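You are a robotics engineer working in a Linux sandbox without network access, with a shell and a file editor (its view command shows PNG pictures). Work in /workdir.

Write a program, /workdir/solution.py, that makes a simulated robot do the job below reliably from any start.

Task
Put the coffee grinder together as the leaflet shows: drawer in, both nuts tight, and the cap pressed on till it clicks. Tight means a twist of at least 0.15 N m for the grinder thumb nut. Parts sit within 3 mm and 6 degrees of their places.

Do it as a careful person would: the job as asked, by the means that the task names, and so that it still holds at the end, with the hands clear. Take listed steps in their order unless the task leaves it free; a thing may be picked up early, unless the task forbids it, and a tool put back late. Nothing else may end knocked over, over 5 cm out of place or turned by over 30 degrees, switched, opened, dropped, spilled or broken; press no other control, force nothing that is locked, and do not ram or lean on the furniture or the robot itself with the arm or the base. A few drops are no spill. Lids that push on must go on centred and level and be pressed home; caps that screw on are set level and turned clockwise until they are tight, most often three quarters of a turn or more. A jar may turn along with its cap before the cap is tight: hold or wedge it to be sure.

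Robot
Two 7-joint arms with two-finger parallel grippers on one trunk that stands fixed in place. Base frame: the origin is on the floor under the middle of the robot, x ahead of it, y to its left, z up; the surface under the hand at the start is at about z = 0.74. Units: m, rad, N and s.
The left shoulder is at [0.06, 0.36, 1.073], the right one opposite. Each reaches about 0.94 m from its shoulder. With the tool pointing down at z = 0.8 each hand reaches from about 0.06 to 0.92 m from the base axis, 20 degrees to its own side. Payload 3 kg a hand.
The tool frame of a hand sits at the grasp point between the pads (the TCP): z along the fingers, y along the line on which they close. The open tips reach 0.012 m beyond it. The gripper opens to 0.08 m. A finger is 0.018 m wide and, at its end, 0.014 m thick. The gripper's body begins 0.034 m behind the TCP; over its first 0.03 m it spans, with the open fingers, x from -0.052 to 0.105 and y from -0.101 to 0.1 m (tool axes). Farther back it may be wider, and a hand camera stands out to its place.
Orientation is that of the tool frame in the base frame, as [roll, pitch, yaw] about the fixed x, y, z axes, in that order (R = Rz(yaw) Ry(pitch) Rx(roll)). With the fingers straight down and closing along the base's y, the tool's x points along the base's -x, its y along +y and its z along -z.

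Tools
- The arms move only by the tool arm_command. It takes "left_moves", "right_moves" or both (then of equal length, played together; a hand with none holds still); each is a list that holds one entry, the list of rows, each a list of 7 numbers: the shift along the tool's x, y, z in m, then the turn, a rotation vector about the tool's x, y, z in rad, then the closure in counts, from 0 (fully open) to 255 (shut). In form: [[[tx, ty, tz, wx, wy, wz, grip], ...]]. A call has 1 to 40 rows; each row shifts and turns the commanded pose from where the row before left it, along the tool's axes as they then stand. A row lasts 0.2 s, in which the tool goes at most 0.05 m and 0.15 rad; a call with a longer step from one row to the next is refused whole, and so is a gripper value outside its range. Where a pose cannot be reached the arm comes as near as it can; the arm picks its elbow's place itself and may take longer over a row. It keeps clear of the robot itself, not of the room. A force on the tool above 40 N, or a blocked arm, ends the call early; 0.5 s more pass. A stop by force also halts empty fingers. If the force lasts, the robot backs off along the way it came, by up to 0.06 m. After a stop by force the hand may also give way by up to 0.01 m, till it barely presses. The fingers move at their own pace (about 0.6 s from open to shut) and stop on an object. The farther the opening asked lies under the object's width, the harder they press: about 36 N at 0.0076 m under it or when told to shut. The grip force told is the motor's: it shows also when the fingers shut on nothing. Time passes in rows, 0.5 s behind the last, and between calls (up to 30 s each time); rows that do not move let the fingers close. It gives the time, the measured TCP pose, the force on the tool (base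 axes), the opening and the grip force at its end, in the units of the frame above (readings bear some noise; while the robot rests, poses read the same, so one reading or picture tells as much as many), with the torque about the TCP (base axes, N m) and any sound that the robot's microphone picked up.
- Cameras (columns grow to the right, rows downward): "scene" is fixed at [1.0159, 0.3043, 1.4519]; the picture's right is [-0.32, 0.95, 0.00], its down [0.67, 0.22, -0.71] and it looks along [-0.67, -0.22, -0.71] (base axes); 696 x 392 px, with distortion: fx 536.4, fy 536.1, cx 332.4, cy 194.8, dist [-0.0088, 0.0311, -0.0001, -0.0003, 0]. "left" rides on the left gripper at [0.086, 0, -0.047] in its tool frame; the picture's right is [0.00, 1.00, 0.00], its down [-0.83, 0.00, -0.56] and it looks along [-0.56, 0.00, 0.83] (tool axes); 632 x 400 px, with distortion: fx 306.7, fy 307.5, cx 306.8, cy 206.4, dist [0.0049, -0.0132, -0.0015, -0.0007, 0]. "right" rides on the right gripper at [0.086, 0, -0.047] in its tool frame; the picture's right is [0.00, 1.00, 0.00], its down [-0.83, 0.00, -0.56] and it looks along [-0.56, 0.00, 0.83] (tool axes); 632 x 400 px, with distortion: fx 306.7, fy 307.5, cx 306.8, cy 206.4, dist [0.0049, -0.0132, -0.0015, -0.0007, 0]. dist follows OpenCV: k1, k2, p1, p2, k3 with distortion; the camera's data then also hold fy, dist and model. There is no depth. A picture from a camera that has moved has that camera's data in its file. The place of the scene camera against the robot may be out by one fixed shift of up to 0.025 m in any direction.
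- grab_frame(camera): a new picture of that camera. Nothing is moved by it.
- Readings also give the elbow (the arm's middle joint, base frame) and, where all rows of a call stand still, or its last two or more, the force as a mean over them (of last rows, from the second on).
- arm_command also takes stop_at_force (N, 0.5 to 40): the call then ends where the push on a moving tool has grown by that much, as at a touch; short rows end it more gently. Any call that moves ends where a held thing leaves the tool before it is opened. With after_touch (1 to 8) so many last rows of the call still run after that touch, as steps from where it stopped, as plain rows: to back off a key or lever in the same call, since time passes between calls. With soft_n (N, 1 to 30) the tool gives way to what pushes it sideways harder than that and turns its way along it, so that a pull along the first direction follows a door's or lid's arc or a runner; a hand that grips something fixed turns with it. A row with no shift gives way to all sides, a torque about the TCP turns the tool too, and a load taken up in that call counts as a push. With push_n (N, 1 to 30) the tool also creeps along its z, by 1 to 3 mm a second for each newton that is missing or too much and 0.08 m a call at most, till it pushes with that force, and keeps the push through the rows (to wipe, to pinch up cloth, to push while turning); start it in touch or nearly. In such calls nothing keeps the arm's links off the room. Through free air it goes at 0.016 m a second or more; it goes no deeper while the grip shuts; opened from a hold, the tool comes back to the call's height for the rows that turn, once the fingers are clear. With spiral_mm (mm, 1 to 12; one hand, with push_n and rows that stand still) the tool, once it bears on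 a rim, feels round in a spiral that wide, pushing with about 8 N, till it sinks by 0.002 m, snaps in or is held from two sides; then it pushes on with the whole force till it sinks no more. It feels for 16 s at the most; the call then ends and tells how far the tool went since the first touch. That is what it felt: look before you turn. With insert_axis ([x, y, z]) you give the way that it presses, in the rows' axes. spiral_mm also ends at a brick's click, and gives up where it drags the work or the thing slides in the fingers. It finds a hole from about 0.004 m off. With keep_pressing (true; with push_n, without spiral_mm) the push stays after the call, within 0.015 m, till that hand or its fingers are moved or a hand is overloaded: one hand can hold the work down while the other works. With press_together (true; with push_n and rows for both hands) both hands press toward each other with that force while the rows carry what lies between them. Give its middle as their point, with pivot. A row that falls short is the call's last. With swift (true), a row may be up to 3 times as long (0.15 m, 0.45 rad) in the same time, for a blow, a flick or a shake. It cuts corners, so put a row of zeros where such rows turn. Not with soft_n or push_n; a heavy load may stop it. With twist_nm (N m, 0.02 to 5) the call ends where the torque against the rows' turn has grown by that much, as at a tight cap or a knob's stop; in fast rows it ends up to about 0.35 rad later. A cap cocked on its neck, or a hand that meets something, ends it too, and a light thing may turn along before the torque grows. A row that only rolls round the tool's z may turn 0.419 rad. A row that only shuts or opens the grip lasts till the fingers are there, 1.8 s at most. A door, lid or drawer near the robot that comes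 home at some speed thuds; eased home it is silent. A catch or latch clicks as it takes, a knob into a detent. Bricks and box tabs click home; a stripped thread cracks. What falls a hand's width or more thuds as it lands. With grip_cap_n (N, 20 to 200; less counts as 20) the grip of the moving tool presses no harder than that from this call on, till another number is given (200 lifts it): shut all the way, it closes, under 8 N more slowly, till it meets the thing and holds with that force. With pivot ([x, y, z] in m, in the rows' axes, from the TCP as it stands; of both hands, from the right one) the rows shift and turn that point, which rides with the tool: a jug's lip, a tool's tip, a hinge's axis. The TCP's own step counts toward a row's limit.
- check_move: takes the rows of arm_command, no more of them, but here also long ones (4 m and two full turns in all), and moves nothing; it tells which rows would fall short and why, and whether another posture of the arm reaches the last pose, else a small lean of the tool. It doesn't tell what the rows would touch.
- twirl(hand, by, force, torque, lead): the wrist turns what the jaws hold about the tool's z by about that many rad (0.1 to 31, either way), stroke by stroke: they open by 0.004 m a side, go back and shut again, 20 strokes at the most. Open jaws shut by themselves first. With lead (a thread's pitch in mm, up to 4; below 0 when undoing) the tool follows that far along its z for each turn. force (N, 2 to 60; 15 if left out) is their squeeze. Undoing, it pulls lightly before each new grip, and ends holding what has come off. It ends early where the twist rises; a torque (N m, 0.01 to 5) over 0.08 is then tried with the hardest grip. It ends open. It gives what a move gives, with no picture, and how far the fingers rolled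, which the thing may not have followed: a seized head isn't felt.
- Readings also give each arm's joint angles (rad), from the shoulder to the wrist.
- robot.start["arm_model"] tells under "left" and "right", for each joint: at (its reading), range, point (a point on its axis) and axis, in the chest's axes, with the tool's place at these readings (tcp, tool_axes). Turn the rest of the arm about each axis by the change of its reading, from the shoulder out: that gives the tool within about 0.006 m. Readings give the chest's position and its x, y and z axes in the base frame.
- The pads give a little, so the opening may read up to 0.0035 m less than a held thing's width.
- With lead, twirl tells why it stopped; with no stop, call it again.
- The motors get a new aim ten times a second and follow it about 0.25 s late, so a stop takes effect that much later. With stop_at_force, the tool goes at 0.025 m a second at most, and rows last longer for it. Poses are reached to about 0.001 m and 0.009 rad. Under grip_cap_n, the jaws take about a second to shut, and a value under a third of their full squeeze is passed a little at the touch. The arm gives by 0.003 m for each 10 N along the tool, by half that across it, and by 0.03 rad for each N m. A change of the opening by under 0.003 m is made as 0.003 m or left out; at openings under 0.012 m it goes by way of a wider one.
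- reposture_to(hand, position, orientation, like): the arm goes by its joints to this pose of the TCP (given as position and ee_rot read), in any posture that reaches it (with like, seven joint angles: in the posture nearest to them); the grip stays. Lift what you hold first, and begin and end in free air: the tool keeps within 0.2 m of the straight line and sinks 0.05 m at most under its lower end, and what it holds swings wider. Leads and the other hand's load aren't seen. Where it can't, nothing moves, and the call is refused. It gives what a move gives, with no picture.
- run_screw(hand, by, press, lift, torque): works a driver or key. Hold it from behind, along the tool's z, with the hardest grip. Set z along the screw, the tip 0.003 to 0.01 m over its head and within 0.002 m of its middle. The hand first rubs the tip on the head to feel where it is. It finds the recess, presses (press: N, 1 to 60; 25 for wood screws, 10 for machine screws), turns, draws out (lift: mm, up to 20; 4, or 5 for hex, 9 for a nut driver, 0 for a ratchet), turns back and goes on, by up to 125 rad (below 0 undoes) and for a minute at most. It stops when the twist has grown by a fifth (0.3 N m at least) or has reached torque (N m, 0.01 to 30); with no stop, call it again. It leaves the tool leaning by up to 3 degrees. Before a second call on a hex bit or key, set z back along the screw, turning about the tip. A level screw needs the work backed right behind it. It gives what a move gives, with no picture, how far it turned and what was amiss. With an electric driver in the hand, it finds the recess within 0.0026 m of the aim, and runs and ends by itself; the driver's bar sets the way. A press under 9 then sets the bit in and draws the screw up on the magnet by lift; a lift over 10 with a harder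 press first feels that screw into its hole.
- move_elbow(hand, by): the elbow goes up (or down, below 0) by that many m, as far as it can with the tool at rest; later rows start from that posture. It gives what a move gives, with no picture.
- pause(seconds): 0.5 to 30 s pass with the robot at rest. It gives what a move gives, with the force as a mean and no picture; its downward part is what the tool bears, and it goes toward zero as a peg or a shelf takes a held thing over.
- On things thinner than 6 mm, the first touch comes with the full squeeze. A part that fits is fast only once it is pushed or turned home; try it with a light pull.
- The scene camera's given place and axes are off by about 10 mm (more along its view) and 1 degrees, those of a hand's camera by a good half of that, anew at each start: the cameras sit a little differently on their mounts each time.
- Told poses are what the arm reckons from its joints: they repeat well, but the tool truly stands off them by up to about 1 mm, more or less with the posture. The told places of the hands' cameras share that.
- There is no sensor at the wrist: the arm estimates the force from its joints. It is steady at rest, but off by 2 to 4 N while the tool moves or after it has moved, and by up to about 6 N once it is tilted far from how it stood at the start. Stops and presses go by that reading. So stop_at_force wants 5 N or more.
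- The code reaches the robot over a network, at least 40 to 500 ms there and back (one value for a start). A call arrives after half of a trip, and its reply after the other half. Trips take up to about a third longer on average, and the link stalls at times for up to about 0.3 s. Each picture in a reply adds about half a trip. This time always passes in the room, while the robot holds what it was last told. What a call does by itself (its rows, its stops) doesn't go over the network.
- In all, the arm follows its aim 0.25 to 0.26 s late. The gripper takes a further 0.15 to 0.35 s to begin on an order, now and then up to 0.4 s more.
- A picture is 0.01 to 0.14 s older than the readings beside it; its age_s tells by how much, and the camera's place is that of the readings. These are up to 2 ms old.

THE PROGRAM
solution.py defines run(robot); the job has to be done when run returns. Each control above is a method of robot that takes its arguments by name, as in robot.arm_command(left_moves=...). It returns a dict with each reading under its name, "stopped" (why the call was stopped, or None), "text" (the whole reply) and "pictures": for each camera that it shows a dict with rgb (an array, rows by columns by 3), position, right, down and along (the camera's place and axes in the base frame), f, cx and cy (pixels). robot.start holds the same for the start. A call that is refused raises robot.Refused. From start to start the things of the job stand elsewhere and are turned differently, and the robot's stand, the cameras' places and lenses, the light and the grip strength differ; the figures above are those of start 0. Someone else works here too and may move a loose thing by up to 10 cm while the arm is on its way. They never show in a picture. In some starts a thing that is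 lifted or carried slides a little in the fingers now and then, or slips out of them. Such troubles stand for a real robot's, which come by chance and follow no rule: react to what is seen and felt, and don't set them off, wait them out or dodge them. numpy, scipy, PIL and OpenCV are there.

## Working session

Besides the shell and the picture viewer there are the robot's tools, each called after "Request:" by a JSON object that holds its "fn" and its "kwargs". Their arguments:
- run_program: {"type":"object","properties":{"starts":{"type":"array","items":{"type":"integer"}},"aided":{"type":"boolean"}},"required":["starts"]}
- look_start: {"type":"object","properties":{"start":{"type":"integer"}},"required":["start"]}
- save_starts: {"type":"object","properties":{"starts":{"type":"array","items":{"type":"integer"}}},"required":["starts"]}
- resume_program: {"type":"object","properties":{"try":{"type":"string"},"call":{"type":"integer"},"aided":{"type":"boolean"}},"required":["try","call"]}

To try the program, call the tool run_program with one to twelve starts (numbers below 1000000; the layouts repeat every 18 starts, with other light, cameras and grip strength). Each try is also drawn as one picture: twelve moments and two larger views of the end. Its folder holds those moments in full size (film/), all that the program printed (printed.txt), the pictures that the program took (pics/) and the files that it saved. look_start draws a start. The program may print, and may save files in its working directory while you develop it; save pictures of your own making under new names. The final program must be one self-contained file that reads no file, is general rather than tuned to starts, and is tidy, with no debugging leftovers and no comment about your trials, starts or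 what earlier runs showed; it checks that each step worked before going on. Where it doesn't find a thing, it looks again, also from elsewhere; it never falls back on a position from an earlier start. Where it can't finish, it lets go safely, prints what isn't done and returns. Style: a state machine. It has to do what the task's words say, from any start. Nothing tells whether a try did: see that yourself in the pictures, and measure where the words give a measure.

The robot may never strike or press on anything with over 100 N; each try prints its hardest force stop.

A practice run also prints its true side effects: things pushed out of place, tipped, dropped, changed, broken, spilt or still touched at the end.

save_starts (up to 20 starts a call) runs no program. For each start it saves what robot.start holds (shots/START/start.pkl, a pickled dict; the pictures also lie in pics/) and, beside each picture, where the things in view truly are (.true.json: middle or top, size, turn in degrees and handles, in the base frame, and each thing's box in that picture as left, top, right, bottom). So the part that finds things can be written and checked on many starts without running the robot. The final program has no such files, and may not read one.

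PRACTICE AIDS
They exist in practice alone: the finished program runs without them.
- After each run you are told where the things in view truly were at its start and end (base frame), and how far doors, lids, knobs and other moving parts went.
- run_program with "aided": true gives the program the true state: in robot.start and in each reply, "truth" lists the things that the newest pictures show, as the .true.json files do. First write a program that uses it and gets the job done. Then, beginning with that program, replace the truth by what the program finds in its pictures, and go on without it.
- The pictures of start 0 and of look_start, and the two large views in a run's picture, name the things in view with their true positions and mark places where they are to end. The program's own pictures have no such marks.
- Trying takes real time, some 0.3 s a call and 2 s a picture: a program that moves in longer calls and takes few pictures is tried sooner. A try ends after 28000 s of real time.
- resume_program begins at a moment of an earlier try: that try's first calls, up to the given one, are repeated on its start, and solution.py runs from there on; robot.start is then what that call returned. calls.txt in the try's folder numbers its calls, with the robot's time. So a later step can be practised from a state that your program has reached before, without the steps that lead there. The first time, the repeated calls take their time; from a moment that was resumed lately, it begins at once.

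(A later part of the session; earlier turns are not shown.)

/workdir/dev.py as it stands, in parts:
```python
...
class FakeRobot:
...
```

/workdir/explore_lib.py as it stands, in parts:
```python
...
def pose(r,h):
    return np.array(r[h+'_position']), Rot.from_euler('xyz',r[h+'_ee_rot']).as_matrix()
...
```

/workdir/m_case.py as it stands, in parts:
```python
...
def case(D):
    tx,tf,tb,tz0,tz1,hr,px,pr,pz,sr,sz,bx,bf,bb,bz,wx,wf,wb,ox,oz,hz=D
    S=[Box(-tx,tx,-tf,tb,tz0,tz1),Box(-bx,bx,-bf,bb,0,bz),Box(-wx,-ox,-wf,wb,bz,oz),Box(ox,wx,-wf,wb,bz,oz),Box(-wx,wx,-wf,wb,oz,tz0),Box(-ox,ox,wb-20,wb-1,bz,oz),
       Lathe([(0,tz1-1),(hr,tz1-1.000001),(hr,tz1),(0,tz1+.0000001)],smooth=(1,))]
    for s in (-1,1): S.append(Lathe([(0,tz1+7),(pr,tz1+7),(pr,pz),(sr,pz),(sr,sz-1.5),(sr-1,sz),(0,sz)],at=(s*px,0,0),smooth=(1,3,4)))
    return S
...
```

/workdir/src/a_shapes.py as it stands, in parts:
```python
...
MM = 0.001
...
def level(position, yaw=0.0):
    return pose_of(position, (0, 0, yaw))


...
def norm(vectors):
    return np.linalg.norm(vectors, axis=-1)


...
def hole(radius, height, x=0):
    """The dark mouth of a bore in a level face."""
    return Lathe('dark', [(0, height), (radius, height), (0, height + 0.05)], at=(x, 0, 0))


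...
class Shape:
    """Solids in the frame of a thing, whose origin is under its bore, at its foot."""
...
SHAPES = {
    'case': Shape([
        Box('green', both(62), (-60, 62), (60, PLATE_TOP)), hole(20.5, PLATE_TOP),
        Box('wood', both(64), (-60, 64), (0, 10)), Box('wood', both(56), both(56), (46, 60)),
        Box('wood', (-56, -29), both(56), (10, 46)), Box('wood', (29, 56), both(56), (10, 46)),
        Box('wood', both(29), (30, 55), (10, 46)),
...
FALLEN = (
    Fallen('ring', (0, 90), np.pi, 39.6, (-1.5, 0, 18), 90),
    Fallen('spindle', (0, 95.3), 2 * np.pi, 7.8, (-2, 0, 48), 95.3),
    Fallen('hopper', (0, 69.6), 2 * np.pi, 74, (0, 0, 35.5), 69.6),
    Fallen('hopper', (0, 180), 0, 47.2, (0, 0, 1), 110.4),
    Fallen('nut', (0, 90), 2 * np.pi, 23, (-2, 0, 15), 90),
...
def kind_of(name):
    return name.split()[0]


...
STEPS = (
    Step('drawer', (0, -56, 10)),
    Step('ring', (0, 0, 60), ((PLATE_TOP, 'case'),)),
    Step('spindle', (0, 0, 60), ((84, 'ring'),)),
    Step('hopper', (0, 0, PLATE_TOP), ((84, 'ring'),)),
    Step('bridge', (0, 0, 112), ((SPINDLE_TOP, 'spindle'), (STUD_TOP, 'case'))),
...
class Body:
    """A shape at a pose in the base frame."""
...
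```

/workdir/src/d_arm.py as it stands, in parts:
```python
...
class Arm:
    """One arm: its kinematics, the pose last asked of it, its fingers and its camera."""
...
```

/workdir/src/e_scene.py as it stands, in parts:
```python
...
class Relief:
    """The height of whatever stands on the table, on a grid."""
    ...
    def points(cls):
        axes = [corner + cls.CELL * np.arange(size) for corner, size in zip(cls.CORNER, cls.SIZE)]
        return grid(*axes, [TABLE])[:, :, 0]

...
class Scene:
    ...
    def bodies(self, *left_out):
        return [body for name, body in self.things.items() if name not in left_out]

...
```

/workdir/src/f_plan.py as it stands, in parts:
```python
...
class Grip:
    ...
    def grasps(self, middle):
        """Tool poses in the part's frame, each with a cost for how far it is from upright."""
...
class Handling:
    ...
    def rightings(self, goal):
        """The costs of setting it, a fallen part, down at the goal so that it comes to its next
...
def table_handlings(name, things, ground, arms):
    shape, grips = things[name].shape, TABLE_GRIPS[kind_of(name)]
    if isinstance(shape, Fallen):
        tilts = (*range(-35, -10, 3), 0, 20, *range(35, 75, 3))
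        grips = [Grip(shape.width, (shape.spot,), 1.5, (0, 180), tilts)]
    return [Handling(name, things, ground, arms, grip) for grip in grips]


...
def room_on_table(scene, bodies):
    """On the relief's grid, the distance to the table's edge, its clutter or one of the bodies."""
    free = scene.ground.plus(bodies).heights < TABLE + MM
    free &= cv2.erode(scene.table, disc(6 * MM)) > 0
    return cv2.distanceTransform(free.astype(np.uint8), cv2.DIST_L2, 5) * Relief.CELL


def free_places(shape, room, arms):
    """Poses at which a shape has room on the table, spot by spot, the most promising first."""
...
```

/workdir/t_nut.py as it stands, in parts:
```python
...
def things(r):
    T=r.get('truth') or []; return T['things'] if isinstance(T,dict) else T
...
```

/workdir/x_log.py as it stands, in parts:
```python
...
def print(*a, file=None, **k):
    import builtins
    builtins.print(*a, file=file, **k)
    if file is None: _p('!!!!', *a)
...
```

```bash
cd /workdir; cat dev.py t_fall.py t_plan.py x_log.py build.py lg fin.py
```

```text
import glob,pickle,time,json,sys
SRC=''.join(open(f).read() for f in sorted(glob.glob('/workdir/src/[a-z]_*.py')))
exec(compile(SRC,'SRC','exec'))
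np.set_printoptions(precision=2,suppress=True,linewidth=170)
from lay import truth
from dv import hcat,vcat
def tool_of(r,h): return pose_of(r[h+'_position'],Rotation.from_euler('xyz',r[h+'_ee_rot']).as_rotvec())
def load_survey(path):
    eyes={'left':Eye(),'right':Eye()}
    return eyes,[View(eyes[l['hand']],l['pic'],tool_of(l['r'],l['hand']),l['r'][l['hand']+'_finger_gap']) for l in pickle.load(open(path,'rb'))]
NAMES={'grinder case':('case',[0,-.002]),'grounds drawer':('drawer',[0,-.027]),'grinding ring':('ring',[0,0]),'grinder spindle':('spindle',[0,0]),'brass hopper':('hopper',[0,0]),'green bridge':('bridge',[0,0]),'black spacer':('spacer',[0,0]),'grinder crank':('crank',[-.0375,0]),'grinder thumb nut':('nut',[0,0]),'red dome cap':('cap',[0,0]),'spindle block':('block',[0,0]),'bridge rest':('rest',[0,0])}
def true_bodies(s):
    o=[]
    for t in truth(s):
        if t['name'] in NAMES:
            k,off=NAMES[t['name']]; o.append((k,Body(SHAPES[k],level([*t['centre'][:2],t['foot_top_z'][0]],np.radians(t['yaw']))@pose_of([*off,0]))))
    return o
def overlay(v,bodies,scenery=(),sc=3,pad=12,maxs=400):
    uv=[]
    for b in bodies:
        P,T=b.shape.edges(place(inverse(b.pose),v.pose[:3,3])); P=place(b.pose,P); uv.append(v.project(P[v.sees(P,list({*bodies,*scenery}))]))
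    uv=np.vstack(uv)
    if not len(uv): return np.zeros((10,10,3),np.uint8)
    lo=np.clip(uv.min(0)-pad,0,None).astype(int); hi=np.minimum(uv.max(0)+pad,v.size).astype(int); sc=min(sc,maxs/max(hi-lo))
    im=cv2.resize(v.rgb[lo[1]:hi[1],lo[0]:hi[0],::-1],None,fx=sc,fy=sc,interpolation=cv2.INTER_CUBIC); im=(255*(im/255.)**0.7).astype(np.uint8)
    for u in (uv-lo+.5)*sc-.5: cv2.circle(im,tuple(np.round(u*16).astype(int)),12,(255,0,255),-1,cv2.LINE_AA,4)
    return im
NOTES=[]
def note(*a): NOTES.append(a)
class FakeRobot:
    def __init__(s,n): s.start=pickle.load(open(f'/workdir/shots/{n}/start.pkl','rb'))
def pstr(p): return f"{p.name:8s} {p.arm.name[0]} tilt {np.degrees(np.arccos(-p.grasp[2,2])):.0f} drop {p.drop*1e3:.0f} cost {p.cost:.1f}" if p else 'None'
def show_scene(sc,poses=()):
    h=sc.relief().heights; h=cv2.dilate(h,disc(.0015)); im=np.dstack([np.clip((h-TABLE)*1500,0,195)+60*(h>TABLE+.001)]*3).astype(np.uint8); im[...,0]|=(sc.table*90).astype(np.uint8)
    for p,col in poses:
        for pts in ([[-.064,-.06,0],[.064,-.06,0],[.064,.064,0],[-.064,.064,0]],[[-.033,-.06,0],[.033,-.06,0],[.033,-.175,0],[-.033,-.175,0]]):
            i,j=Relief.cells(place(p,np.array(pts))); cv2.polylines(im,[np.c_[j,i].astype(np.int32)],True,col,2)
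    return cv2.resize(im[::-1,::-1][:620,80:660],None,fx=.65,fy=.65,interpolation=cv2.INTER_AREA)

def unpack(d):
    v=View.__new__(View); vars(v).update({k:x for k,x in d.items() if k not in('png','correction','white','gap')}); v.eye=Eye(d['correction'],d['white']); v.rgb=cv2.imdecode(d['png'],-1)
    v.image=cv2.GaussianBlur(v.rgb.astype(np.float32),(0,0),0.6); v.features=None; v.foreground=[Body(Shape(finger_boxes(d['gap'],1.5),0),v.tool)]; return v
def load_notes(run):
    N=pickle.load(open(f'/workdir/runs/{run}/notes.pkl','rb')); cache={}
    for n in N:
        n['views']=[cache.get(id(d)) or cache.setdefault(id(d),unpack(d)) for d in n['views']]; n['body']=Body(SHAPES[kind_of(n['name'])] if n.get('lie') is None else FALLEN[n['lie']],n['pose']); n['others']=[Body(SHAPES[kind_of(k)],p) for k,p in n['things'].items() if k!=n['name']]
    return N

def load_snap(path):
    d=pickle.load(open(path,'rb')); sc=Scene.__new__(Scene); sc.things={n:Body(SHAPES[kind_of(n)],p) for n,p in d['things'].items()}; sc.fitted=d['fitted']; sc.strays=d.get('strays',set())
    for n,i in d.get('lies',{}).items(): sc.things[n].shape=FALLEN[i]
    sc.leaflet=Body(Shape([Box(None,both(210),(-1,0),(0,306))],2*np.pi),d['leaflet']); sc.table=cv2.imdecode(d['table'],-1); sc.ground=Relief((TABLE+cv2.imdecode(d['ground'],-1)/1e4).astype(np.float32))
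    R=FakeRobot(0); R.start['arm_model']=d['model']; return sc,[Arm(R,'left'),Arm(R,'right')],d
from dev import *
for s in sys.argv[1:]:
    R=FakeRobot(int(s)); arms=[Arm(R,'left'),Arm(R,'right')]; rng=np.random.default_rng(int(s)); o=[]
    for i,f in enumerate(FALLEN):
        sc=pickle.load(open(f'v/scene{s}.pkl','rb'))
        for n,b in sc.things.items(): b.shape=SHAPES[kind_of(n)]
        name='nut 1' if f.kind=='nut' else f.kind; step=[x for x in STEPS if x.name==name][0]
        for x in STEPS[:STEPS.index(step)]: sc.things[x.name].pose=sc.case.pose@x.pose; sc.fitted.append(x.name)
        room=room_on_table(sc,sc.bodies(name)); P=Relief.points(); ok=(room>f.radius*.8)&(norm(P-sc.case.position)<.2); p=P[ok][rng.integers(ok.sum())]
        sc.things[name]=Body(f,level(p,rng.uniform(-3.14,3.14))); t=time.time(); plan,goal=plan_next(step,sc,arms)
        o.append('%s:'%f.kind[:3]+('None' if plan is None else '%s%.0f/%.0f'%(plan.arm.name[0],np.degrees(np.arcsin(plan.grasp[2,0])),np.degrees(np.arccos(min(1,plan.put_turn[2,2])))))+'(%ds)'%(time.time()-t))
    print(s,*o,flush=True)
from dev import *
import dev,__main__
ims=[]
for s in sys.argv[2:]:
    sc=pickle.load(open(f'v/scene{s}.pkl','rb'))
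    for n,b in sc.things.items(): b.shape=SHAPES[kind_of(n)]
    sc.strays=set(); R=FakeRobot(int(s.split('_')[0])); arms=[Arm(R,'left'),Arm(R,'right')]; NOTES.clear(); t=time.time()
    moves=plan_workplace(sc,arms); P=[(k,x) for k,x in enumerate(NOTES) if x[0]=='place']; i=min(range(len(P)),key=lambda i:P[i][1][3])
    f=lambda N:' '.join(f"{x[1][:3]}:"+(f"{x[2].arm.name[0]}{np.degrees(np.arcsin(x[2].grasp[2,0])):.0f}={x[2].cost:.1f}" if x[2] else 'None') for x in N)
    print(s,'best %.1f at %d/%d'%(P[i][1][3],i,len(P)),[(n,(g[:2,3]*1e3).astype(int).tolist()) for n,g in moves],f(NOTES[(P[i-1][0]+1 if i else 0):P[i][0]]).replace('-0=','='),round(time.time()-t),'s',flush=True)
    for n,g in moves[:-1]: sc.things[n+' x']=Body(SHAPES[kind_of(n)],raised(g,.06))
    im=show_scene(sc,[(sc.case.pose,(0,255,0))]+([(moves[-1][1],(0,0,255))] if moves else [])); cv2.putText(im,str(s),(5,20),0,.7,(255,255,255),2); ims.append(im[:,20:300])
cv2.imwrite(sys.argv[1],hcat(ims))
import pickle, time, traceback, os
np.set_printoptions(precision=1, suppress=True, linewidth=170)
_IMS = []; _NOTES = []; _JOB = [None]; _PACKED = {}
def _pack(v):
    if v not in _PACKED: _PACKED[v] = dict({k: x for k, x in vars(v).items() if k not in ('image', 'rgb', 'features', 'eye', 'foreground')}, png=cv2.imencode('.png', v.rgb)[1], correction=v.eye.correction, white=v.eye.white, gap=2 * (v.foreground[0].shape.solids[3].low[1] + .0015))
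    return _PACKED[v]
def _six(T): return str(np.r_[T[:3, 3] * 1e3, np.degrees(turn_of(T))])
def _crop(v, b, tag):
    P, _ = b.shape.edges(place(inverse(b.pose), v.pose[:3, 3])); P = place(b.pose, P); uv = v.project(P[v.sees(P, [b])])
    if len(uv) < 3: return
    lo = np.clip(uv.min(0) - 15, 0, None).astype(int); hi = np.minimum(uv.max(0) + 15, v.size).astype(int); sc = min(3, 310 / (hi - lo)[0], 230 / (hi - lo)[1])
    im = cv2.resize(v.rgb[lo[1]:hi[1], lo[0]:hi[0], ::-1], None, fx=sc, fy=sc, interpolation=cv2.INTER_CUBIC); im = (255 * (im / 255.) ** 0.7).astype(np.uint8)
    for u in (uv - lo + .5) * sc - .5: cv2.circle(im, tuple(np.round(u * 16).astype(int)), 10, (255, 0, 255), -1, cv2.LINE_AA, 4)
    out = np.zeros((232, 312, 3), np.uint8); out[:im.shape[0], :im.shape[1]] = im; cv2.putText(out, tag, (2, 226), 0, .45, (0, 255, 255), 1); _IMS.append(out)
_LOG = open('log.txt', 'w'); _CALLS = []; _T0 = time.time()
def _p(*a):
    print(len(_CALLS), *a, file=_LOG, flush=True)
_SEEN = set(); _TRUTH = [None]
_TN = {'case': 'grinder case', 'drawer': 'grounds drawer', 'ring': 'grinding ring', 'spindle': 'grinder spindle', 'hopper': 'brass hopper', 'bridge': 'green bridge', 'spacer': 'black spacer', 'crank': 'grinder crank', 'nut': 'grinder thumb nut', 'cap': 'red dome cap', 'block': 'spindle block'}
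def _true(name, b):
    T = _TRUTH[0]
    if not T: return ''
    T = [t for t in (T['things'] if isinstance(T, dict) else T) if t['name'] == _TN[kind_of(name)]]
    if not T: return '| unseen'
    t = min(T, key=lambda t: norm(t['centre'] - b.middle))
    return '| true-mine %s tilt %s' % ((t['centre'] - b.middle) * 1e3, t.get('tilt')) + (' dyaw %.1f' % np.degrees(wrap(np.radians(t['yaw']) - yaw_of(b.pose))) if b.shape.period else '')
def note(what, *a):
    try: _note(what, *a)
    except Exception: traceback.print_exc(file=_LOG)
def _note(what, *a):
    if what in ('search', 'fit', 'held'):
        if what == 'search' and a[3] < .3: return
        _p(' ', what, a[0] + ('~%d' % FALLEN.index(a[1].shape) if a[1].shape in FALLEN else ''), '%.2f' % a[3], _six(a[4]) if what == 'held' else _six(a[1].pose), _true(a[0], a[1]) if what != 'search' else '')
        if what != 'search': _NOTES.append(dict(call=len(_CALLS), what=what, name=a[0], lie=FALLEN.index(a[1].shape) if a[1].shape in FALLEN else None, pose=a[1].pose.copy(), score=a[3], views=[_pack(v) for v in a[2]], things={n: b.pose.copy() for n, b in _JOB[0].scene.things.items()}))
        if what != 'search' and (len(_CALLS), a[0]) not in _SEEN: _SEEN.add((len(_CALLS), a[0])); _crop(a[2][-1], a[1], '%d %s %s %.2f' % (len(_CALLS), what, a[0], a[3]))
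    elif what == 'state':
        j = _JOB[0] = a[1]; _p('==', a[0], j.plan.name if j.plan else '', 't', j.arm.reading['t'] if j.arm else 0, 'real', round(time.time() - _T0))
        if a[0] == 'pick': p = j.plan; _p('  plan', p.arm.name, 'tilt %.0f tip %.0f drop %.0f cost %.1f' % (np.degrees(np.arcsin(p.grasp[2, 0])), np.degrees(np.arccos(min(1, p.put_turn[2, 2]))), p.drop * 1e3, p.cost), '' if j.goal is None else _six(j.goal))
        if SNAP and j.scene and a[0] in ('pick', 'insert', 'tighten', 'run_down', 'press_cap', 'slide_in', 'push_drawer', 'choose', 'recover', 'check', 'set_down'): _snap(j, a[0])
    elif what == 'feel': _p('  feel short %.1f' % (a[0] * 1e3), 'STOP' if a[1] else '', a[2].read('wrist_force'), 'gap %.1f' % (a[2].gap * 1e3), 'z %.1f' % (a[2].tool[2, 3] * 1e3 - 740))
    elif what == 'check': _p('  CHECK', a[0], a[1], _six(a[2]))
    elif what == 'miss': _p('  miss', a[0] * 1e3)
    elif what in ('foresee', 'place'): pass
    else: _p(' ', what, *a)
SNAP = True
def _snap(j, state):
    sc = j.scene
    d = dict(state=state, things={n: b.pose for n, b in sc.things.items()}, leaflet=sc.leaflet.pose, fitted=sc.fitted, strays=sc.strays, lies={n: FALLEN.index(b.shape) for n, b in sc.things.items() if b.shape in FALLEN}, ground=cv2.imencode('.png', ((sc.ground.heights - TABLE) * 1e4).astype(np.uint16))[1], table=cv2.imencode('.png', sc.table)[1],
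             arms=[dict(aim=a.aim, closure=a.closure, eye=vars(a.eye)) for a in j.arms], arm=j.arms.index(j.arm),
             plan=j.plan and dict(vars(j.plan), arm=j.arms.index(j.plan.arm), grip=vars(j.plan.grip)), model=_MODEL,
             rest={k: v for k, v in vars(j).items() if k not in ('arms', 'arm', 'scene', 'step', 'plan')}); d['rest']['mishaps'] = [str(m) for m in j.mishaps]
    os.makedirs('snaps', exist_ok=True); pickle.dump(d, open('snaps/%03d_%s.pkl' % (len(_CALLS), state), 'wb'))
class _Robot:
    def __init__(s, r): s._r = r; s.start = r.start; s.Refused = r.Refused
    def __getattr__(s, n):
        def f(**k):
            r = getattr(s._r, n)(**k); _CALLS.append((n, k, {a: b for a, b in r.items() if a != 'pictures'}))
            _TRUTH[0] = r.get('truth') or _TRUTH[0]
            extra = [l for l in r['text'].splitlines() if not l.startswith(('t:', 'left', 'right', 'chest', 'truth'))]
            extra = [e for e in extra if 'changed by as much as was asked' not in e and not e.startswith('stops so far')]
            if n != 'grab_frame' and extra: _p('    text:', *[e[:260] for e in extra])
            return r
        return f
_run = run
def print(*a, file=None, **k):
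    import builtins
    builtins.print(*a, file=file, **k)
    if file is None: _p('!!!!', *a)
RESUME = None
def run(robot):
    global _MODEL
    robot = _Robot(robot)
    try:
        if RESUME is None:
            _MODEL = robot.start['arm_model']; _run(robot)
        else:
            d = pickle.loads(RESUME); _MODEL = d['model']; robot.start = dict(robot.start, arm_model=_MODEL); j = Job(robot); _CALLS.extend([None] * RESUME_AT)
            sc = j.scene = Scene.__new__(Scene); sc.things = {n: Body(SHAPES[kind_of(n)], p) for n, p in d['things'].items()}; sc.fitted = d['fitted']; sc.strays = d.get('strays', set())
            for n, i in d.get('lies', {}).items(): sc.things[n].shape = FALLEN[i]
            sc.leaflet = Body(Shape([Box(None, both(210), (-1, 0), (0, 306))], 2 * np.pi), d['leaflet']); sc.table = cv2.imdecode(d['table'], -1); sc.ground = Relief((TABLE + cv2.imdecode(d['ground'], -1) / 1e4).astype(np.float32))
            for a, x in zip(j.arms, d['arms']): a.aim, a.closure, a.eye = x['aim'], x['closure'], Eye(**x['eye'])
            j.arm = j.arms[d['arm']]; j.plan = d['plan'] and Plan(**dict(d['plan'], arm=j.arms[d['plan']['arm']], grip=Grip(**d['plan']['grip']))); vars(j).update(d['rest'])
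            j.run(getattr(j, d['state']))
    except Exception:
        traceback.print_exc(); traceback.print_exc(file=_LOG)
    finally:
        _p('END real', round(time.time() - _T0)); _LOG.close(); pickle.dump(_CALLS, open('calls.pkl', 'wb')); pickle.dump(_NOTES, open('notes.pkl', 'wb'))
        for k in range(0, len(_IMS), 30):
            I = _IMS[k:k + 30]; I += [I[0] * 0] * (-len(I) % 6); cv2.imwrite('fits%d.png' % (k // 30), np.vstack([np.hstack(I[i:i + 6]) for i in range(0, len(I), 6)]))
import glob,sys,base64,re,os
src=''.join(open(f).read() for f in sorted(glob.glob('/workdir/src/[a-z]_*.py')))
args=sys.argv[1:]
if not args:
    src=re.sub(r'^ *note\(.*\)\n','',src,flags=re.M)
for f in args:
    if f.endswith('.pkl'): src+='\nimport base64\nRESUME=base64.b64decode(%r)\nRESUME_AT=%d\n'%(base64.b64encode(open(f,'rb').read()),int(os.path.basename(f)[:3]))
    else: src+='\n\n'+open(f).read()
compile(src,'solution.py','exec'); open('/workdir/solution.py','w').write(src); print(len(src.splitlines()),'lines')
#!/bin/bash
# compact log: one line per (call, name) for fits
python3 - "$@" <<'P'
import sys,re
L=open(f'/workdir/runs/{sys.argv[1]}/log.txt').read().splitlines(); lo=int(sys.argv[2]) if len(sys.argv)>2 else 0; hi=int(sys.argv[3]) if len(sys.argv)>3 else 10**6; out=[];last=None
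for l in L:
    m=re.match(r'(\d+) ',l); c=int(m.group(1)) if m else lo
    l=re.sub(r'hardest press of base, trunk or arm so far: \d+ N|stops so far: \d+','',l)
    if not lo<=c<=hi or ' search ' in l or l.rstrip().endswith('text:'): continue
    l=re.sub(r' +',' ',l).replace('[ ','[').replace(' ]',']').replace('-0. ','0 ').replace('0. ','0 ').replace('true-mine ','')
    m=re.match(r'(\d+) fit (\D+\d?) (\d\.\d\d)',l)
    if m and last and last[0]==m.group(1,2):
        if float(m.group(3))>last[1]: out[-1]=l; last=(last[0],float(m.group(3)))
        continue
    last=(m.group(1,2),float(m.group(3))) if m else None; out.append(l)
print('\n'.join(x[:190] for x in out))
P
import pickle,sys,numpy as np
np.set_printoptions(precision=1,suppress=True)
for r in sys.argv[1:]:
    C=[c for c in pickle.load(open(f'runs/{r}/calls.pkl','rb')) if c and c[2].get('truth')]
    T=C[-1][2]['truth']; T=T['things'] if isinstance(T,dict) else T
    c=[t for t in T if t['name']=='grinder case'][0]; y=np.radians(c['yaw']); R=np.array([[np.cos(y),np.sin(y),0],[-np.sin(y),np.cos(y),0],[0,0,1]])
    print(r)
    for t in T:
        p=R@(np.array(t['centre'])-c['centre'])*1e3+[0,2,65.5]
        if abs(p[0])<60 and abs(p[1])<60: print('  ',t['name'],p,'tilt',t.get('tilt'),'dyaw',(t['yaw']-c['yaw']+180)%360-180, {k:v for k,v in t.items() if k not in('name','centre','tilt','yaw','box','boxes')} if '51' in r else '')
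```

```bash
cd /workdir; cp -r src src_bak5; cat > t_r.py <<'E'
from dev import *
s=sys.argv[1]
R=FakeRobot(int(s)); arms=[Arm(R,'left'),Arm(R,'right')]; rng=np.random.default_rng(int(s))
for i,f in enumerate(FALLEN):
    sc=pickle.load(open(f'v/scene{s}.pkl','rb'))
    for n,b in sc.things.items(): b.shape=SHAPES[kind_of(n)]
    name='nut 1' if f.kind=='nut' else f.kind; step=[x for x in STEPS if x.name==name][0]
    for x in STEPS[:STEPS.index(step)]: sc.things[x.name].pose=sc.case.pose@x.pose; sc.fitted.append(x.name)
    room=room_on_table(sc,sc.bodies(name)); P=Relief.points(); ok=(room>f.radius*.8)&(norm(P-sc.case.position)<.2); p=P[ok][rng.integers(ok.sum())]
    sc.things[name]=Body(f,level(p,rng.uniform(-3.14,3.14)))
    way,=table_handlings(name,sc.things,sc.ground,arms)
    tl=np.degrees(np.arcsin(way.grasps[:,2,0])).round().astype(int)
    picks=way.picks().min(3).min((0,1))
    circle = Shape([hole(way.body.shape.radius / MM, 0)], 0)
    places = free_places(circle, room_on_table(sc, sc.bodies(name)), arms)
    puts=np.min([way.rightings(goal).min((0,1,3)) for goal, in itertools.islice(places, 8)],0)
    print(f.kind,f.tip,'d case',round(norm(p-sc.case.position),3),'spot',np.round(f.spot,1))
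    print('   picks',tl[np.isfinite(picks)].tolist()); print('   puts ',tl[np.isfinite(puts)].tolist())
E
export OMP_NUM_THREADS=1; python3 - 0 < t_r.py
```

```text
ring 90 d case 0.108 spot [ 6.  0. 21.]
   picks []
   puts  [-35, -32, -29, -26, -23, -20, -17, -14, -11, 38, 41, 44, 47, 50, 53, 56, 59, 62, 65, 68, 71, 74]
spindle 95.3 d case 0.187 spot [-3.3  0.  11. ]
   picks [-29, -26, -26, -23, -23, -20, -20, -17, -17, -14, -14, -11, -11, 0, 0, 20, 20, 35, 35, 38, 38, 41]
   puts  [-35, -32, -29, -26, -23, -20, -17, -14, -11, 0, 35, 38, 41, 44, 47, 50, 53, 56, 59, 62, 65, 68, 71, 74]
hopper 69.6 d case 0.147 spot [14.1  0.  35. ]
   picks [-35, -32, -29, -26, -23, -20, -17, -14, -11, 0, 0, 20, 20, 35, 38, 41, 44, 68, 71]
   puts  [-35, -32, -29, -26, -23, -20, -17, -14, -11, 0, 20, 20, 35, 38, 41, 44, 47, 50, 53, 56, 59, 62, 65, 68, 71, 74]
hopper 110.4 d case 0.188 spot [-0.  0. 35.]
   picks [-35, -35, -32, -32, -29, -29, -26, -26, -23, -23, -20, -20, -17, -17, -14, -14, -11, -11, 0, 0, 20, 20, 35, 35, 38, 38, 41, 41, 44, 44, 47, 47, 50, 50, 53, 53, 56, 56, 59, 59, 62, 62, 65, 65, 68, 68, 71, 71]
   puts  [-35, -32, -29, -26, -23, -20, 53, 56, 59, 62, 65, 68, 71, 74]
nut 90 d case 0.104 spot [ 8.   0.  13.2]
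   picks [-29, -26, -23, -20, -17, -14, -11, 41, 44, 47, 50, 53]
   puts  [-35, -32, -29, -26, -23, -20, -17, 41, 44, 47, 50, 53, 56, 59, 62, 65, 68, 71, 74]
nut 90 d case 0.143 spot [ 2.  0. 14.]
   picks [-29, -29, -26, -26, -23, -23, -20, -20, -17, -17, -14, -14, -11, -11, 0, 0, 20, 20, 35, 35, 38, 38, 41, 41, 44, 44, 47, 47, 50, 50, 53, 53]
   puts  [-35, -32, -29, -26, -23, -20, -17, 41, 44, 47, 50, 53, 56, 59, 62, 65, 68, 71, 74]
spacer 90 d case 0.165 spot [ 8.   0.  11.5]
   picks [-29, -29, -26, -26, -23, -23, -20, -20, -17, -17, -14, -14, -11, -11, 0, 0, 20, 20, 35, 35, 38, 38, 41, 41, 44, 44, 47, 47, 50, 50, 53, 53]
   puts  [-35, -32, -29, -26, -23, -20, -17, -14, 38, 41, 44, 47, 50, 53, 56, 59, 62, 65, 68, 71, 74]
crank 73 d case 0.178 spot [ -2.  -37.   13.8]
   picks [-23, -20, -17, -14, -11, 0, 0, 20, 35, 38, 41]
   puts  [-35, -32, -29, -26, -23, -20, -17, -14, -11, 0, 35, 38, 41, 44, 47, 50, 53, 56, 59, 62, 65, 68, 71, 74]
crank 73 d case 0.167 spot [-2.  37.  13.8]
   picks []
   puts  [-35, -32, -29, -26, -23, -20, -17, -14, -11, 0, 35, 38, 41, 44, 47, 50, 53, 56, 59, 62, 65, 68, 71, 74]
cap 90 d case 0.195 spot [ 5.   0.  11.5]
   picks [-29, -26, -23, -20, -17, -14, -11, -11, 0, 0, 20, 20, 35, 38, 41, 44, 47, 50, 53]
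   puts  [-35, -32, -29, -26, -23, -20, -17, 41, 44, 47, 50, 53, 56, 59, 62, 65, 68, 71, 74]
```

```bash
cd /workdir; python3 build.py x_log.py; ls -la --time-style=full-iso runs | tail -12
```

```text
2386 lines
drwxr-xr-x  3 agent agent 4096 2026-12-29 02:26:24.394126844 +0000 017_start50
drwxr-xr-x  3 agent agent 4096 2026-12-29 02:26:24.398126844 +0000 017_start51
drwxr-xr-x  3 agent agent 4096 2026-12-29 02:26:38.374126217 +0000 018_start52
drwxr-xr-x  3 agent agent 4096 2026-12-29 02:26:38.362126217 +0000 018_start53
drwxr-xr-x  3 agent agent 4096 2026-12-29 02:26:38.346126218 +0000 018_start57
drwxr-xr-x  3 agent agent 4096 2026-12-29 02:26:38.370126217 +0000 018_start60
drwxr-xr-x  3 agent agent 4096 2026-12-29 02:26:38.626126205 +0000 019_start52
drwxr-xr-x  3 agent agent 4096 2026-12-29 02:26:38.746126200 +0000 019_start53
drwxr-xr-x  3 agent agent 4096 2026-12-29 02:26:40.698126112 +0000 019_start57
drwxr-xr-x  3 agent agent 4096 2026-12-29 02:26:38.338126218 +0000 019_start60
drwxr-xr-x  2 agent agent 4096 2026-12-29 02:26:40.702126112 +0000 020_start52
drwxr-xr-x  2 agent agent 4096 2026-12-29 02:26:42.994126009 +0000 021_start60
```

Request:
{"fn": "run_program", "kwargs": {"starts": [75,54,55], "aided": true}}

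```text
start 75: the program ran to its end; ended at 923 s after 417 calls; force stops 0; side effects: none; picture: runs/022_start75/film.png
truly, at the start (base frame, m): grinder case middle [0.599, -0.109, 0.805], turned -7.0 degrees; grounds drawer middle [0.596, 0.029, 0.758], turned -77.0 degrees; grinding ring middle [0.428, 0.094, 0.752], turned -79.0 degrees; grinder spindle middle [0.768, -0.168, 0.798], turned 179.0 degrees; brass hopper middle [0.782, 0.027, 0.758], turned -172.0 degrees; green bridge middle [0.414, -0.195, 0.756], turned -164.0 degrees; black spacer middle [0.382, -0.056, 0.75], turned 174.0 degrees; grinder crank middle [0.448, -0.094, 0.759], turned 80.0 degrees; grinder thumb nut middle [0.605, -0.212, 0.747], turned -13.0 degrees; grinder thumb nut middle [0.415, 0.016, 0.747], turned -88.0 degrees; red dome cap middle [0.698, -0.03, 0.748], turned -159.0 degrees; grinder leaflet middle [0.61, -0.344, 0.873], turned 180.0 degrees; bridge rest middle [0.414, -0.195, 0.746], turned -164.0 degrees; box leaflet middle [0.68, -0.556, 0.873], turned 0.0 degrees
truly, at the end (base frame, m): grinder case middle [0.592, -0.014, 0.805], turned -37.0 degrees; grounds drawer middle [0.574, -0.038, 0.768], turned -37.0 degrees; grinding ring middle [0.59, -0.015, 0.812], turned -74.0 degrees; grinder spindle middle [0.591, -0.015, 0.853], turned -165.0 degrees; brass hopper middle [0.59, -0.014, 0.83], turned -79.0 degrees; green bridge middle [0.59, -0.015, 0.856], turned 143.0 degrees; black spacer middle [0.591, -0.015, 0.87], turned 160.0 degrees; grinder crank middle [0.621, -0.039, 0.897], turned -38.0 degrees; grinder thumb nut middle [0.63, -0.045, 0.867], turned 143.0 degrees; grinder thumb nut middle [0.55, 0.015, 0.867],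 turned -108.0 degrees; red dome cap middle [0.592, -0.015, 0.905], turned -88.0 degrees
ring: the ring has moved
cap: it is not home yet

start 54: the program ran to its end; ended at 682 s after 329 calls; force stops 0; side effects: none; picture: runs/022_start54/film.png
truly, at the start (base frame, m): grinder case middle [0.513, -0.052, 0.805], turned -90.0 degrees; grounds drawer middle [0.476, 0.104, 0.758], turned -127.0 degrees; grinding ring middle [0.33, -0.009, 0.752], turned -113.0 degrees; grinder spindle middle [0.632, -0.095, 0.798], turned 180.0 degrees; brass hopper middle [0.654, 0.035, 0.758], turned -9.0 degrees; green bridge middle [0.32, -0.092, 0.756], turned -161.0 degrees; black spacer middle [0.4, 0.01, 0.75], turned 27.0 degrees; grinder crank middle [0.643, 0.161, 0.759], turned 29.0 degrees; grinder thumb nut middle [0.439, 0.199, 0.747], turned 69.0 degrees; red dome cap middle [0.349, 0.049, 0.748], turned 176.0 degrees; grinder leaflet middle [0.533, -0.242, 0.873], turned -179.0 degrees; box leaflet middle [0.58, -0.456, 0.873], turned 0.0 degrees; spindle block middle [0.632, -0.095, 0.75], turned 180.0 degrees; enamel clock face middle [0.845, -0.275, 0.754], turned 180.0 degrees; dial rest middle [0.845, -0.275, 0.746], turned 180.0 degrees
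truly, at the end (base frame, m): grinder case middle [0.51, -0.055, 0.805], turned 178.0 degrees; grounds drawer middle [0.51, -0.025, 0.768], turned 178.0 degrees; grinding ring middle [0.511, -0.052, 0.812], turned -60.0 degrees; grinder spindle middle [0.51, -0.053, 0.853], turned 173.0 degrees; brass hopper middle [0.51, -0.053, 0.83], turned 126.0 degrees; green bridge middle [0.51, -0.052, 0.856], turned -2.0 degrees; black spacer middle [0.51, -0.053, 0.87], turned 74.0 degrees; grinder crank middle [0.471, -0.05, 0.897], turned 175.0 degrees; grinder thumb nut middle [0.46, -0.051, 0.867], turned -11.0 degrees; grinder thumb nut middle [0.56, -0.054, 0.867], turned -30.0 degrees; red dome cap middle [0.509, -0.053, 0.905], turned 166.0 degrees
cap: it is not home yet

start 55: the program ran to its end; ended at 666 s after 354 calls; force stops 0; side effects: none; picture: runs/022_start55/film.png
truly, at the start (base frame, m): grinder case middle [0.559, -0.068, 0.805], turned 178.0 degrees; grounds drawer middle [0.677, 0.148, 0.758], turned 20.0 degrees; grinder spindle middle [0.678, -0.098, 0.798], turned 174.0 degrees; brass hopper middle [0.703, 0.01, 0.758], turned 125.0 degrees; green bridge middle [0.405, -0.097, 0.756], turned 164.0 degrees; black spacer middle [0.349, -0.034, 0.75], turned -101.0 degrees; grinder crank middle [0.478, 0.086, 0.759], turned -2.0 degrees; grinder thumb nut middle [0.41, 0.133, 0.747], turned -128.0 degrees; grinder thumb nut middle [0.59, 0.086, 0.747], turned 25.0 degrees; red dome cap middle [0.448, 0.016, 0.748], turned -6.0 degrees; grinder leaflet middle [0.56, -0.244, 0.873], turned 180.0 degrees; bridge rest middle [0.405, -0.097, 0.746], turned 164.0 degrees; spindle block middle [0.678, -0.098, 0.75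], turned 174.0 degrees; box leaflet middle [0.63, -0.456, 0.873], turned 0.0 degrees
truly, at the end (base frame, m): grinder case middle [0.585, -0.04, 0.805], turned -92.0 degrees; grounds drawer middle [0.555, -0.04, 0.768], turned -92.0 degrees; grinding ring middle [0.583, -0.039, 0.812], turned 103.0 degrees; grinder spindle middle [0.582, -0.04, 0.853], turned 162.0 degrees; brass hopper middle [0.583, -0.039, 0.83], turned -36.0 degrees; green bridge middle [0.582, -0.039, 0.856], turned -92.0 degrees; black spacer middle [0.582, -0.04, 0.87], turned -84.0 degrees; grinder crank middle [0.579, -0.079, 0.896], turned -95.0 degrees; grinder thumb nut middle [0.581, -0.09, 0.867], turned -143.0 degrees; grinder thumb nut middle [0.585, 0.01, 0.867], turned 12.0 degrees; red dome cap middle [0.582, -0.042, 0.905], turned -62.0 degrees; red tin middle [0.36, -0.587, 0.75], turned -5.0 degrees; yellow tin middle [0.36, -0.673, 0.75], turned 20.0 degrees
drawer: the case is not where it was
```

```bash
cd /workdir; python3 fin.py 022_start75 022_start54 022_start55; for r in 75 54 55; do echo == $r; grep -a "!!!!\|CHECK\|END\|pressed\|grope" runs/022_start$r/log.txt | cut -c1-150; done
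```

```text
022_start75
   grinder case [ 0.   2.  65.5] tilt 0 dyaw 0.0 
   grounds drawer [  0.1 -28.   28.5] tilt 0 dyaw 0.0 
   grinding ring [-1.  -0.  72.5] tilt 0 dyaw -37.0 
   grinder spindle [ -0.2   0.6 113.5] tilt 2 dyaw -128.0 
   brass hopper [-1.6  0.8 90.5] tilt 0 dyaw -42.0 
   green bridge [ -1.   -0.  116.5] tilt 0 dyaw -180.0 
   black spacer [ -0.2   0.6 130.5] tilt 1 dyaw -163.0 
   grinder crank [ 38.2  -0.5 157.5] tilt 5 dyaw -1.0 
   grinder thumb nut [ 49.    0.1 127.5] tilt 0 dyaw -180.0 
   grinder thumb nut [-51.   -0.1 127.5] tilt 0 dyaw -71.0 
   red dome cap [  0.6   1.2 165.5] tilt 2 dyaw -51.0 
022_start54
   grinder case [ 0.   2.  65.5] tilt 0 dyaw 0.0 
   grounds drawer [  1.  -28.   28.5] tilt 0 dyaw 0.0 
   grinding ring [-0.9 -1.  72.5] tilt 0 dyaw 122.0 
   grinder spindle [  0.1   0.  113.5] tilt 2 dyaw -5.0 
   brass hopper [ 0.1  0.  90.5] tilt 0 dyaw -52.0 
   green bridge [  0.1  -1.  116.5] tilt 0 dyaw -180.0 
   black spacer [  0.1   0.  130.5] tilt 2 dyaw -104.0 
   grinder crank [ 39.2  -1.6 157.5] tilt 4 dyaw -3.0 
   grinder thumb nut [ 50.1  -0.3 127.5] tilt 0 dyaw 171.0 
   grinder thumb nut [-49.9  -0.7 127.5] tilt 0 dyaw 152.0 
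   red dome cap [  1.1   0.  165.5] tilt 2 dyaw -12.0 
022_start55
   grinder case [ 0.   2.  65.5] tilt 0 dyaw 0.0 
   grounds drawer [  1.  -28.   28.5] tilt 0 dyaw 0.0 
   grinding ring [-0.9 -0.  72.5] tilt 0 dyaw -165.0 
   grinder spindle [  0.1  -1.  113.5] tilt 2 dyaw -106.0 
   brass hopper [-0.9 -0.  90.5] tilt 0 dyaw 56.0 
   green bridge [ -0.9  -1.  116.5] tilt 0 dyaw 0.0 
   black spacer [  0.1  -1.  130.5] tilt 2 dyaw 8.0 
   grinder crank [ 39.2  -2.6 156.5] tilt 5 dyaw -3.0 
   grinder thumb nut [ 50.1  -0.3 127.5] tilt 0 dyaw -51.0 
   grinder thumb nut [-50.    0.3 127.5] tilt 0 dyaw 104.0 
   red dome cap [  2.1  -0.9 165.5] tilt 2 dyaw 30.0 
== 75
103   CHECK drawer False [ 0.1 -0.3 -0.   0.   0.  -0.1]
103   CHECK drawer False [ 0.1 -0.3 -0.   0.   0.  -0.1]
105 !!!! ring: the ring has moved
148   CHECK ring False [ 0.1 -0.1 -0.6  0.7  0.1  0. ]
148   CHECK ring False [ 0.1 -0.1 -0.6  0.7  0.1  0. ]
167   CHECK spindle False [-0.4  0.1  0.4  0.2 -0.2  0. ]
167   CHECK spindle False [-0.4  0.1  0.4  0.2 -0.2  0. ]
189   CHECK hopper False [-0.3  0.5  0.3 -0.9 -0.   0.1]
189   CHECK hopper False [-0.3  0.5  0.3 -0.9 -0.   0.1]
214   CHECK bridge False [-0.6  0.3  0.7 -0.5  0.4 -0.4]
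214   CHECK bridge False [-0.6  0.3  0.7 -0.5  0.4 -0.4]
280   CHECK nut 1 True [-0.1  0.2 -0.1 -0.8  0.8  0. ]
280   CHECK nut 1 True [-0.1  0.2 -0.1 -0.8  0.8  0. ]
352   CHECK nut 2 True [-0.1 -0.  -0.1  0.4 -0.4 -0. ]
352   CHECK nut 2 True [-0.1 -0.  -0.1  0.4 -0.4 -0. ]
372   CHECK spacer False [-0.5 -0.2  0.4  0.4 -0.5 -0. ]
372   CHECK spacer False [-0.5 -0.2  0.4  0.4 -0.5 -0. ]
390   CHECK crank False [-0.3 -0.1  0.5 -0.1  0.3 -0.2]
390   CHECK crank False [-0.3 -0.1  0.5 -0.1  0.3 -0.2]
405   pressed False 
409   CHECK cap False [-0.4 -0.2  0.7  0.1  0.  -0. ]
409   CHECK cap False [-0.4 -0.2  0.7  0.1  0.  -0. ]
409 !!!! cap: it is not home yet
412   pressed True snap
416   CHECK cap True [-0.2  0.2  1.2 -0.  -0.1  0. ]
416   CHECK cap True [-0.2  0.2  1.2 -0.  -0.1  0. ]
417 END real 2956
== 54
71   CHECK drawer False [ 0.4 -0.5  0.  -0.   0.1 -0.2]
71   CHECK drawer False [ 0.4 -0.5  0.  -0.   0.1 -0.2]
89   CHECK ring False [-0.2  0.4 -0.6 -0.4 -0.3  1. ]
89   CHECK ring False [-0.2  0.4 -0.6 -0.4 -0.3  1. ]
107   CHECK spindle False [ 0.3 -0.3 -1.  -0.4  0.1  0. ]
107   CHECK spindle False [ 0.3 -0.3 -1.  -0.4  0.1  0. ]
125   CHECK hopper False [ 0.5 -0.4  0.4 -0.1 -0.4  0. ]
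125   CHECK hopper False [ 0.5 -0.4  0.4 -0.1 -0.4  0. ]
148   CHECK bridge False [-0.1 -0.7 -0.   0.4  0.1 -0.2]
148   CHECK bridge False [-0.1 -0.7 -0.   0.4  0.1 -0.2]
206   CHECK nut 1 True [-0.2 -0.3 -0.1  0.2 -0.   0. ]
206   CHECK nut 1 True [-0.2 -0.3 -0.1  0.2 -0.   0. ]
265   CHECK nut 2 True [ 0.  -0.   0.1 -0.   0.1  0. ]
265   CHECK nut 2 True [ 0.  -0.   0.1 -0.   0.1  0. ]
283   CHECK spacer False [-0.2 -0.1 -1.4  0.5 -0.6  0. ]
283   CHECK spacer False [-0.2 -0.1 -1.4  0.5 -0.6  0. ]
302   CHECK crank False [-0.7 -0.5  1.2  1.6  0.3  0.3]
302   CHECK crank False [-0.7 -0.5  1.2  1.6  0.3  0.3]
317   pressed False 
321   CHECK cap False [-0.1 -0.   0.2  0.2 -0.1 -0. ]
321   CHECK cap False [-0.1 -0.   0.2  0.2 -0.1 -0. ]
321 !!!! cap: it is not home yet
324   pressed True snap
328   CHECK cap True [-0.3 -0.1  0.3 -0.  -0.2 -0. ]
328   CHECK cap True [-0.3 -0.1  0.3 -0.  -0.2 -0. ]
329 END real 2369
== 55
71 !!!! drawer: the case is not where it was
77   CHECK drawer False [ 0.5 -0.1  0.   0.   0.   0. ]
77   CHECK drawer False [ 0.5 -0.1  0.   0.   0.   0. ]
96   CHECK ring False [ 0.3 -0.1 -0.9 -0.1  0.6  0. ]
96   CHECK ring False [ 0.3 -0.1 -0.9 -0.1  0.6  0. ]
114   CHECK spindle False [-0.1 -0.3 -0.6  0.   0.  -0. ]
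114   CHECK spindle False [-0.1 -0.3 -0.6  0.   0.  -0. ]
132   CHECK hopper False [-0.1 -0.2  0.7  0.4 -0.9 -0.1]
132   CHECK hopper False [-0.1 -0.2  0.7  0.4 -0.9 -0.1]
152   grope 113.7684978157737
158   CHECK bridge False [-0.6 -0.6  0.2  1.3  0.3  0. ]
158   CHECK bridge False [-0.6 -0.6  0.2  1.3  0.3  0. ]
224   CHECK nut 1 True [-0.2  0.1  0.1 -0.5 -0.1  0. ]
224   CHECK nut 1 True [-0.2  0.1  0.1 -0.5 -0.1  0. ]
294   CHECK nut 2 True [-0.3  0.1  0.3 -0.6 -0.6  0. ]
294   CHECK nut 2 True [-0.3  0.1  0.3 -0.6 -0.6  0. ]
312   CHECK spacer False [ 0.1 -0.  -1.   0.6 -0.  -0. ]
312   CHECK spacer False [ 0.1 -0.  -1.   0.6 -0.  -0. ]
330   CHECK crank False [-0.1 -0.3  0.4 -0.1 -0.1 -0.5]
330   CHECK crank False [-0.1 -0.3  0.4 -0.1 -0.1 -0.5]
346   grope 158.5448446479275
349   pressed True snap
353   CHECK cap True [ 0.1 -0.3  0.   0.4  0.1 -0. ]
353   CHECK cap True [ 0.1 -0.3  0.   0.4  0.1 -0. ]
354 END real 2496
```

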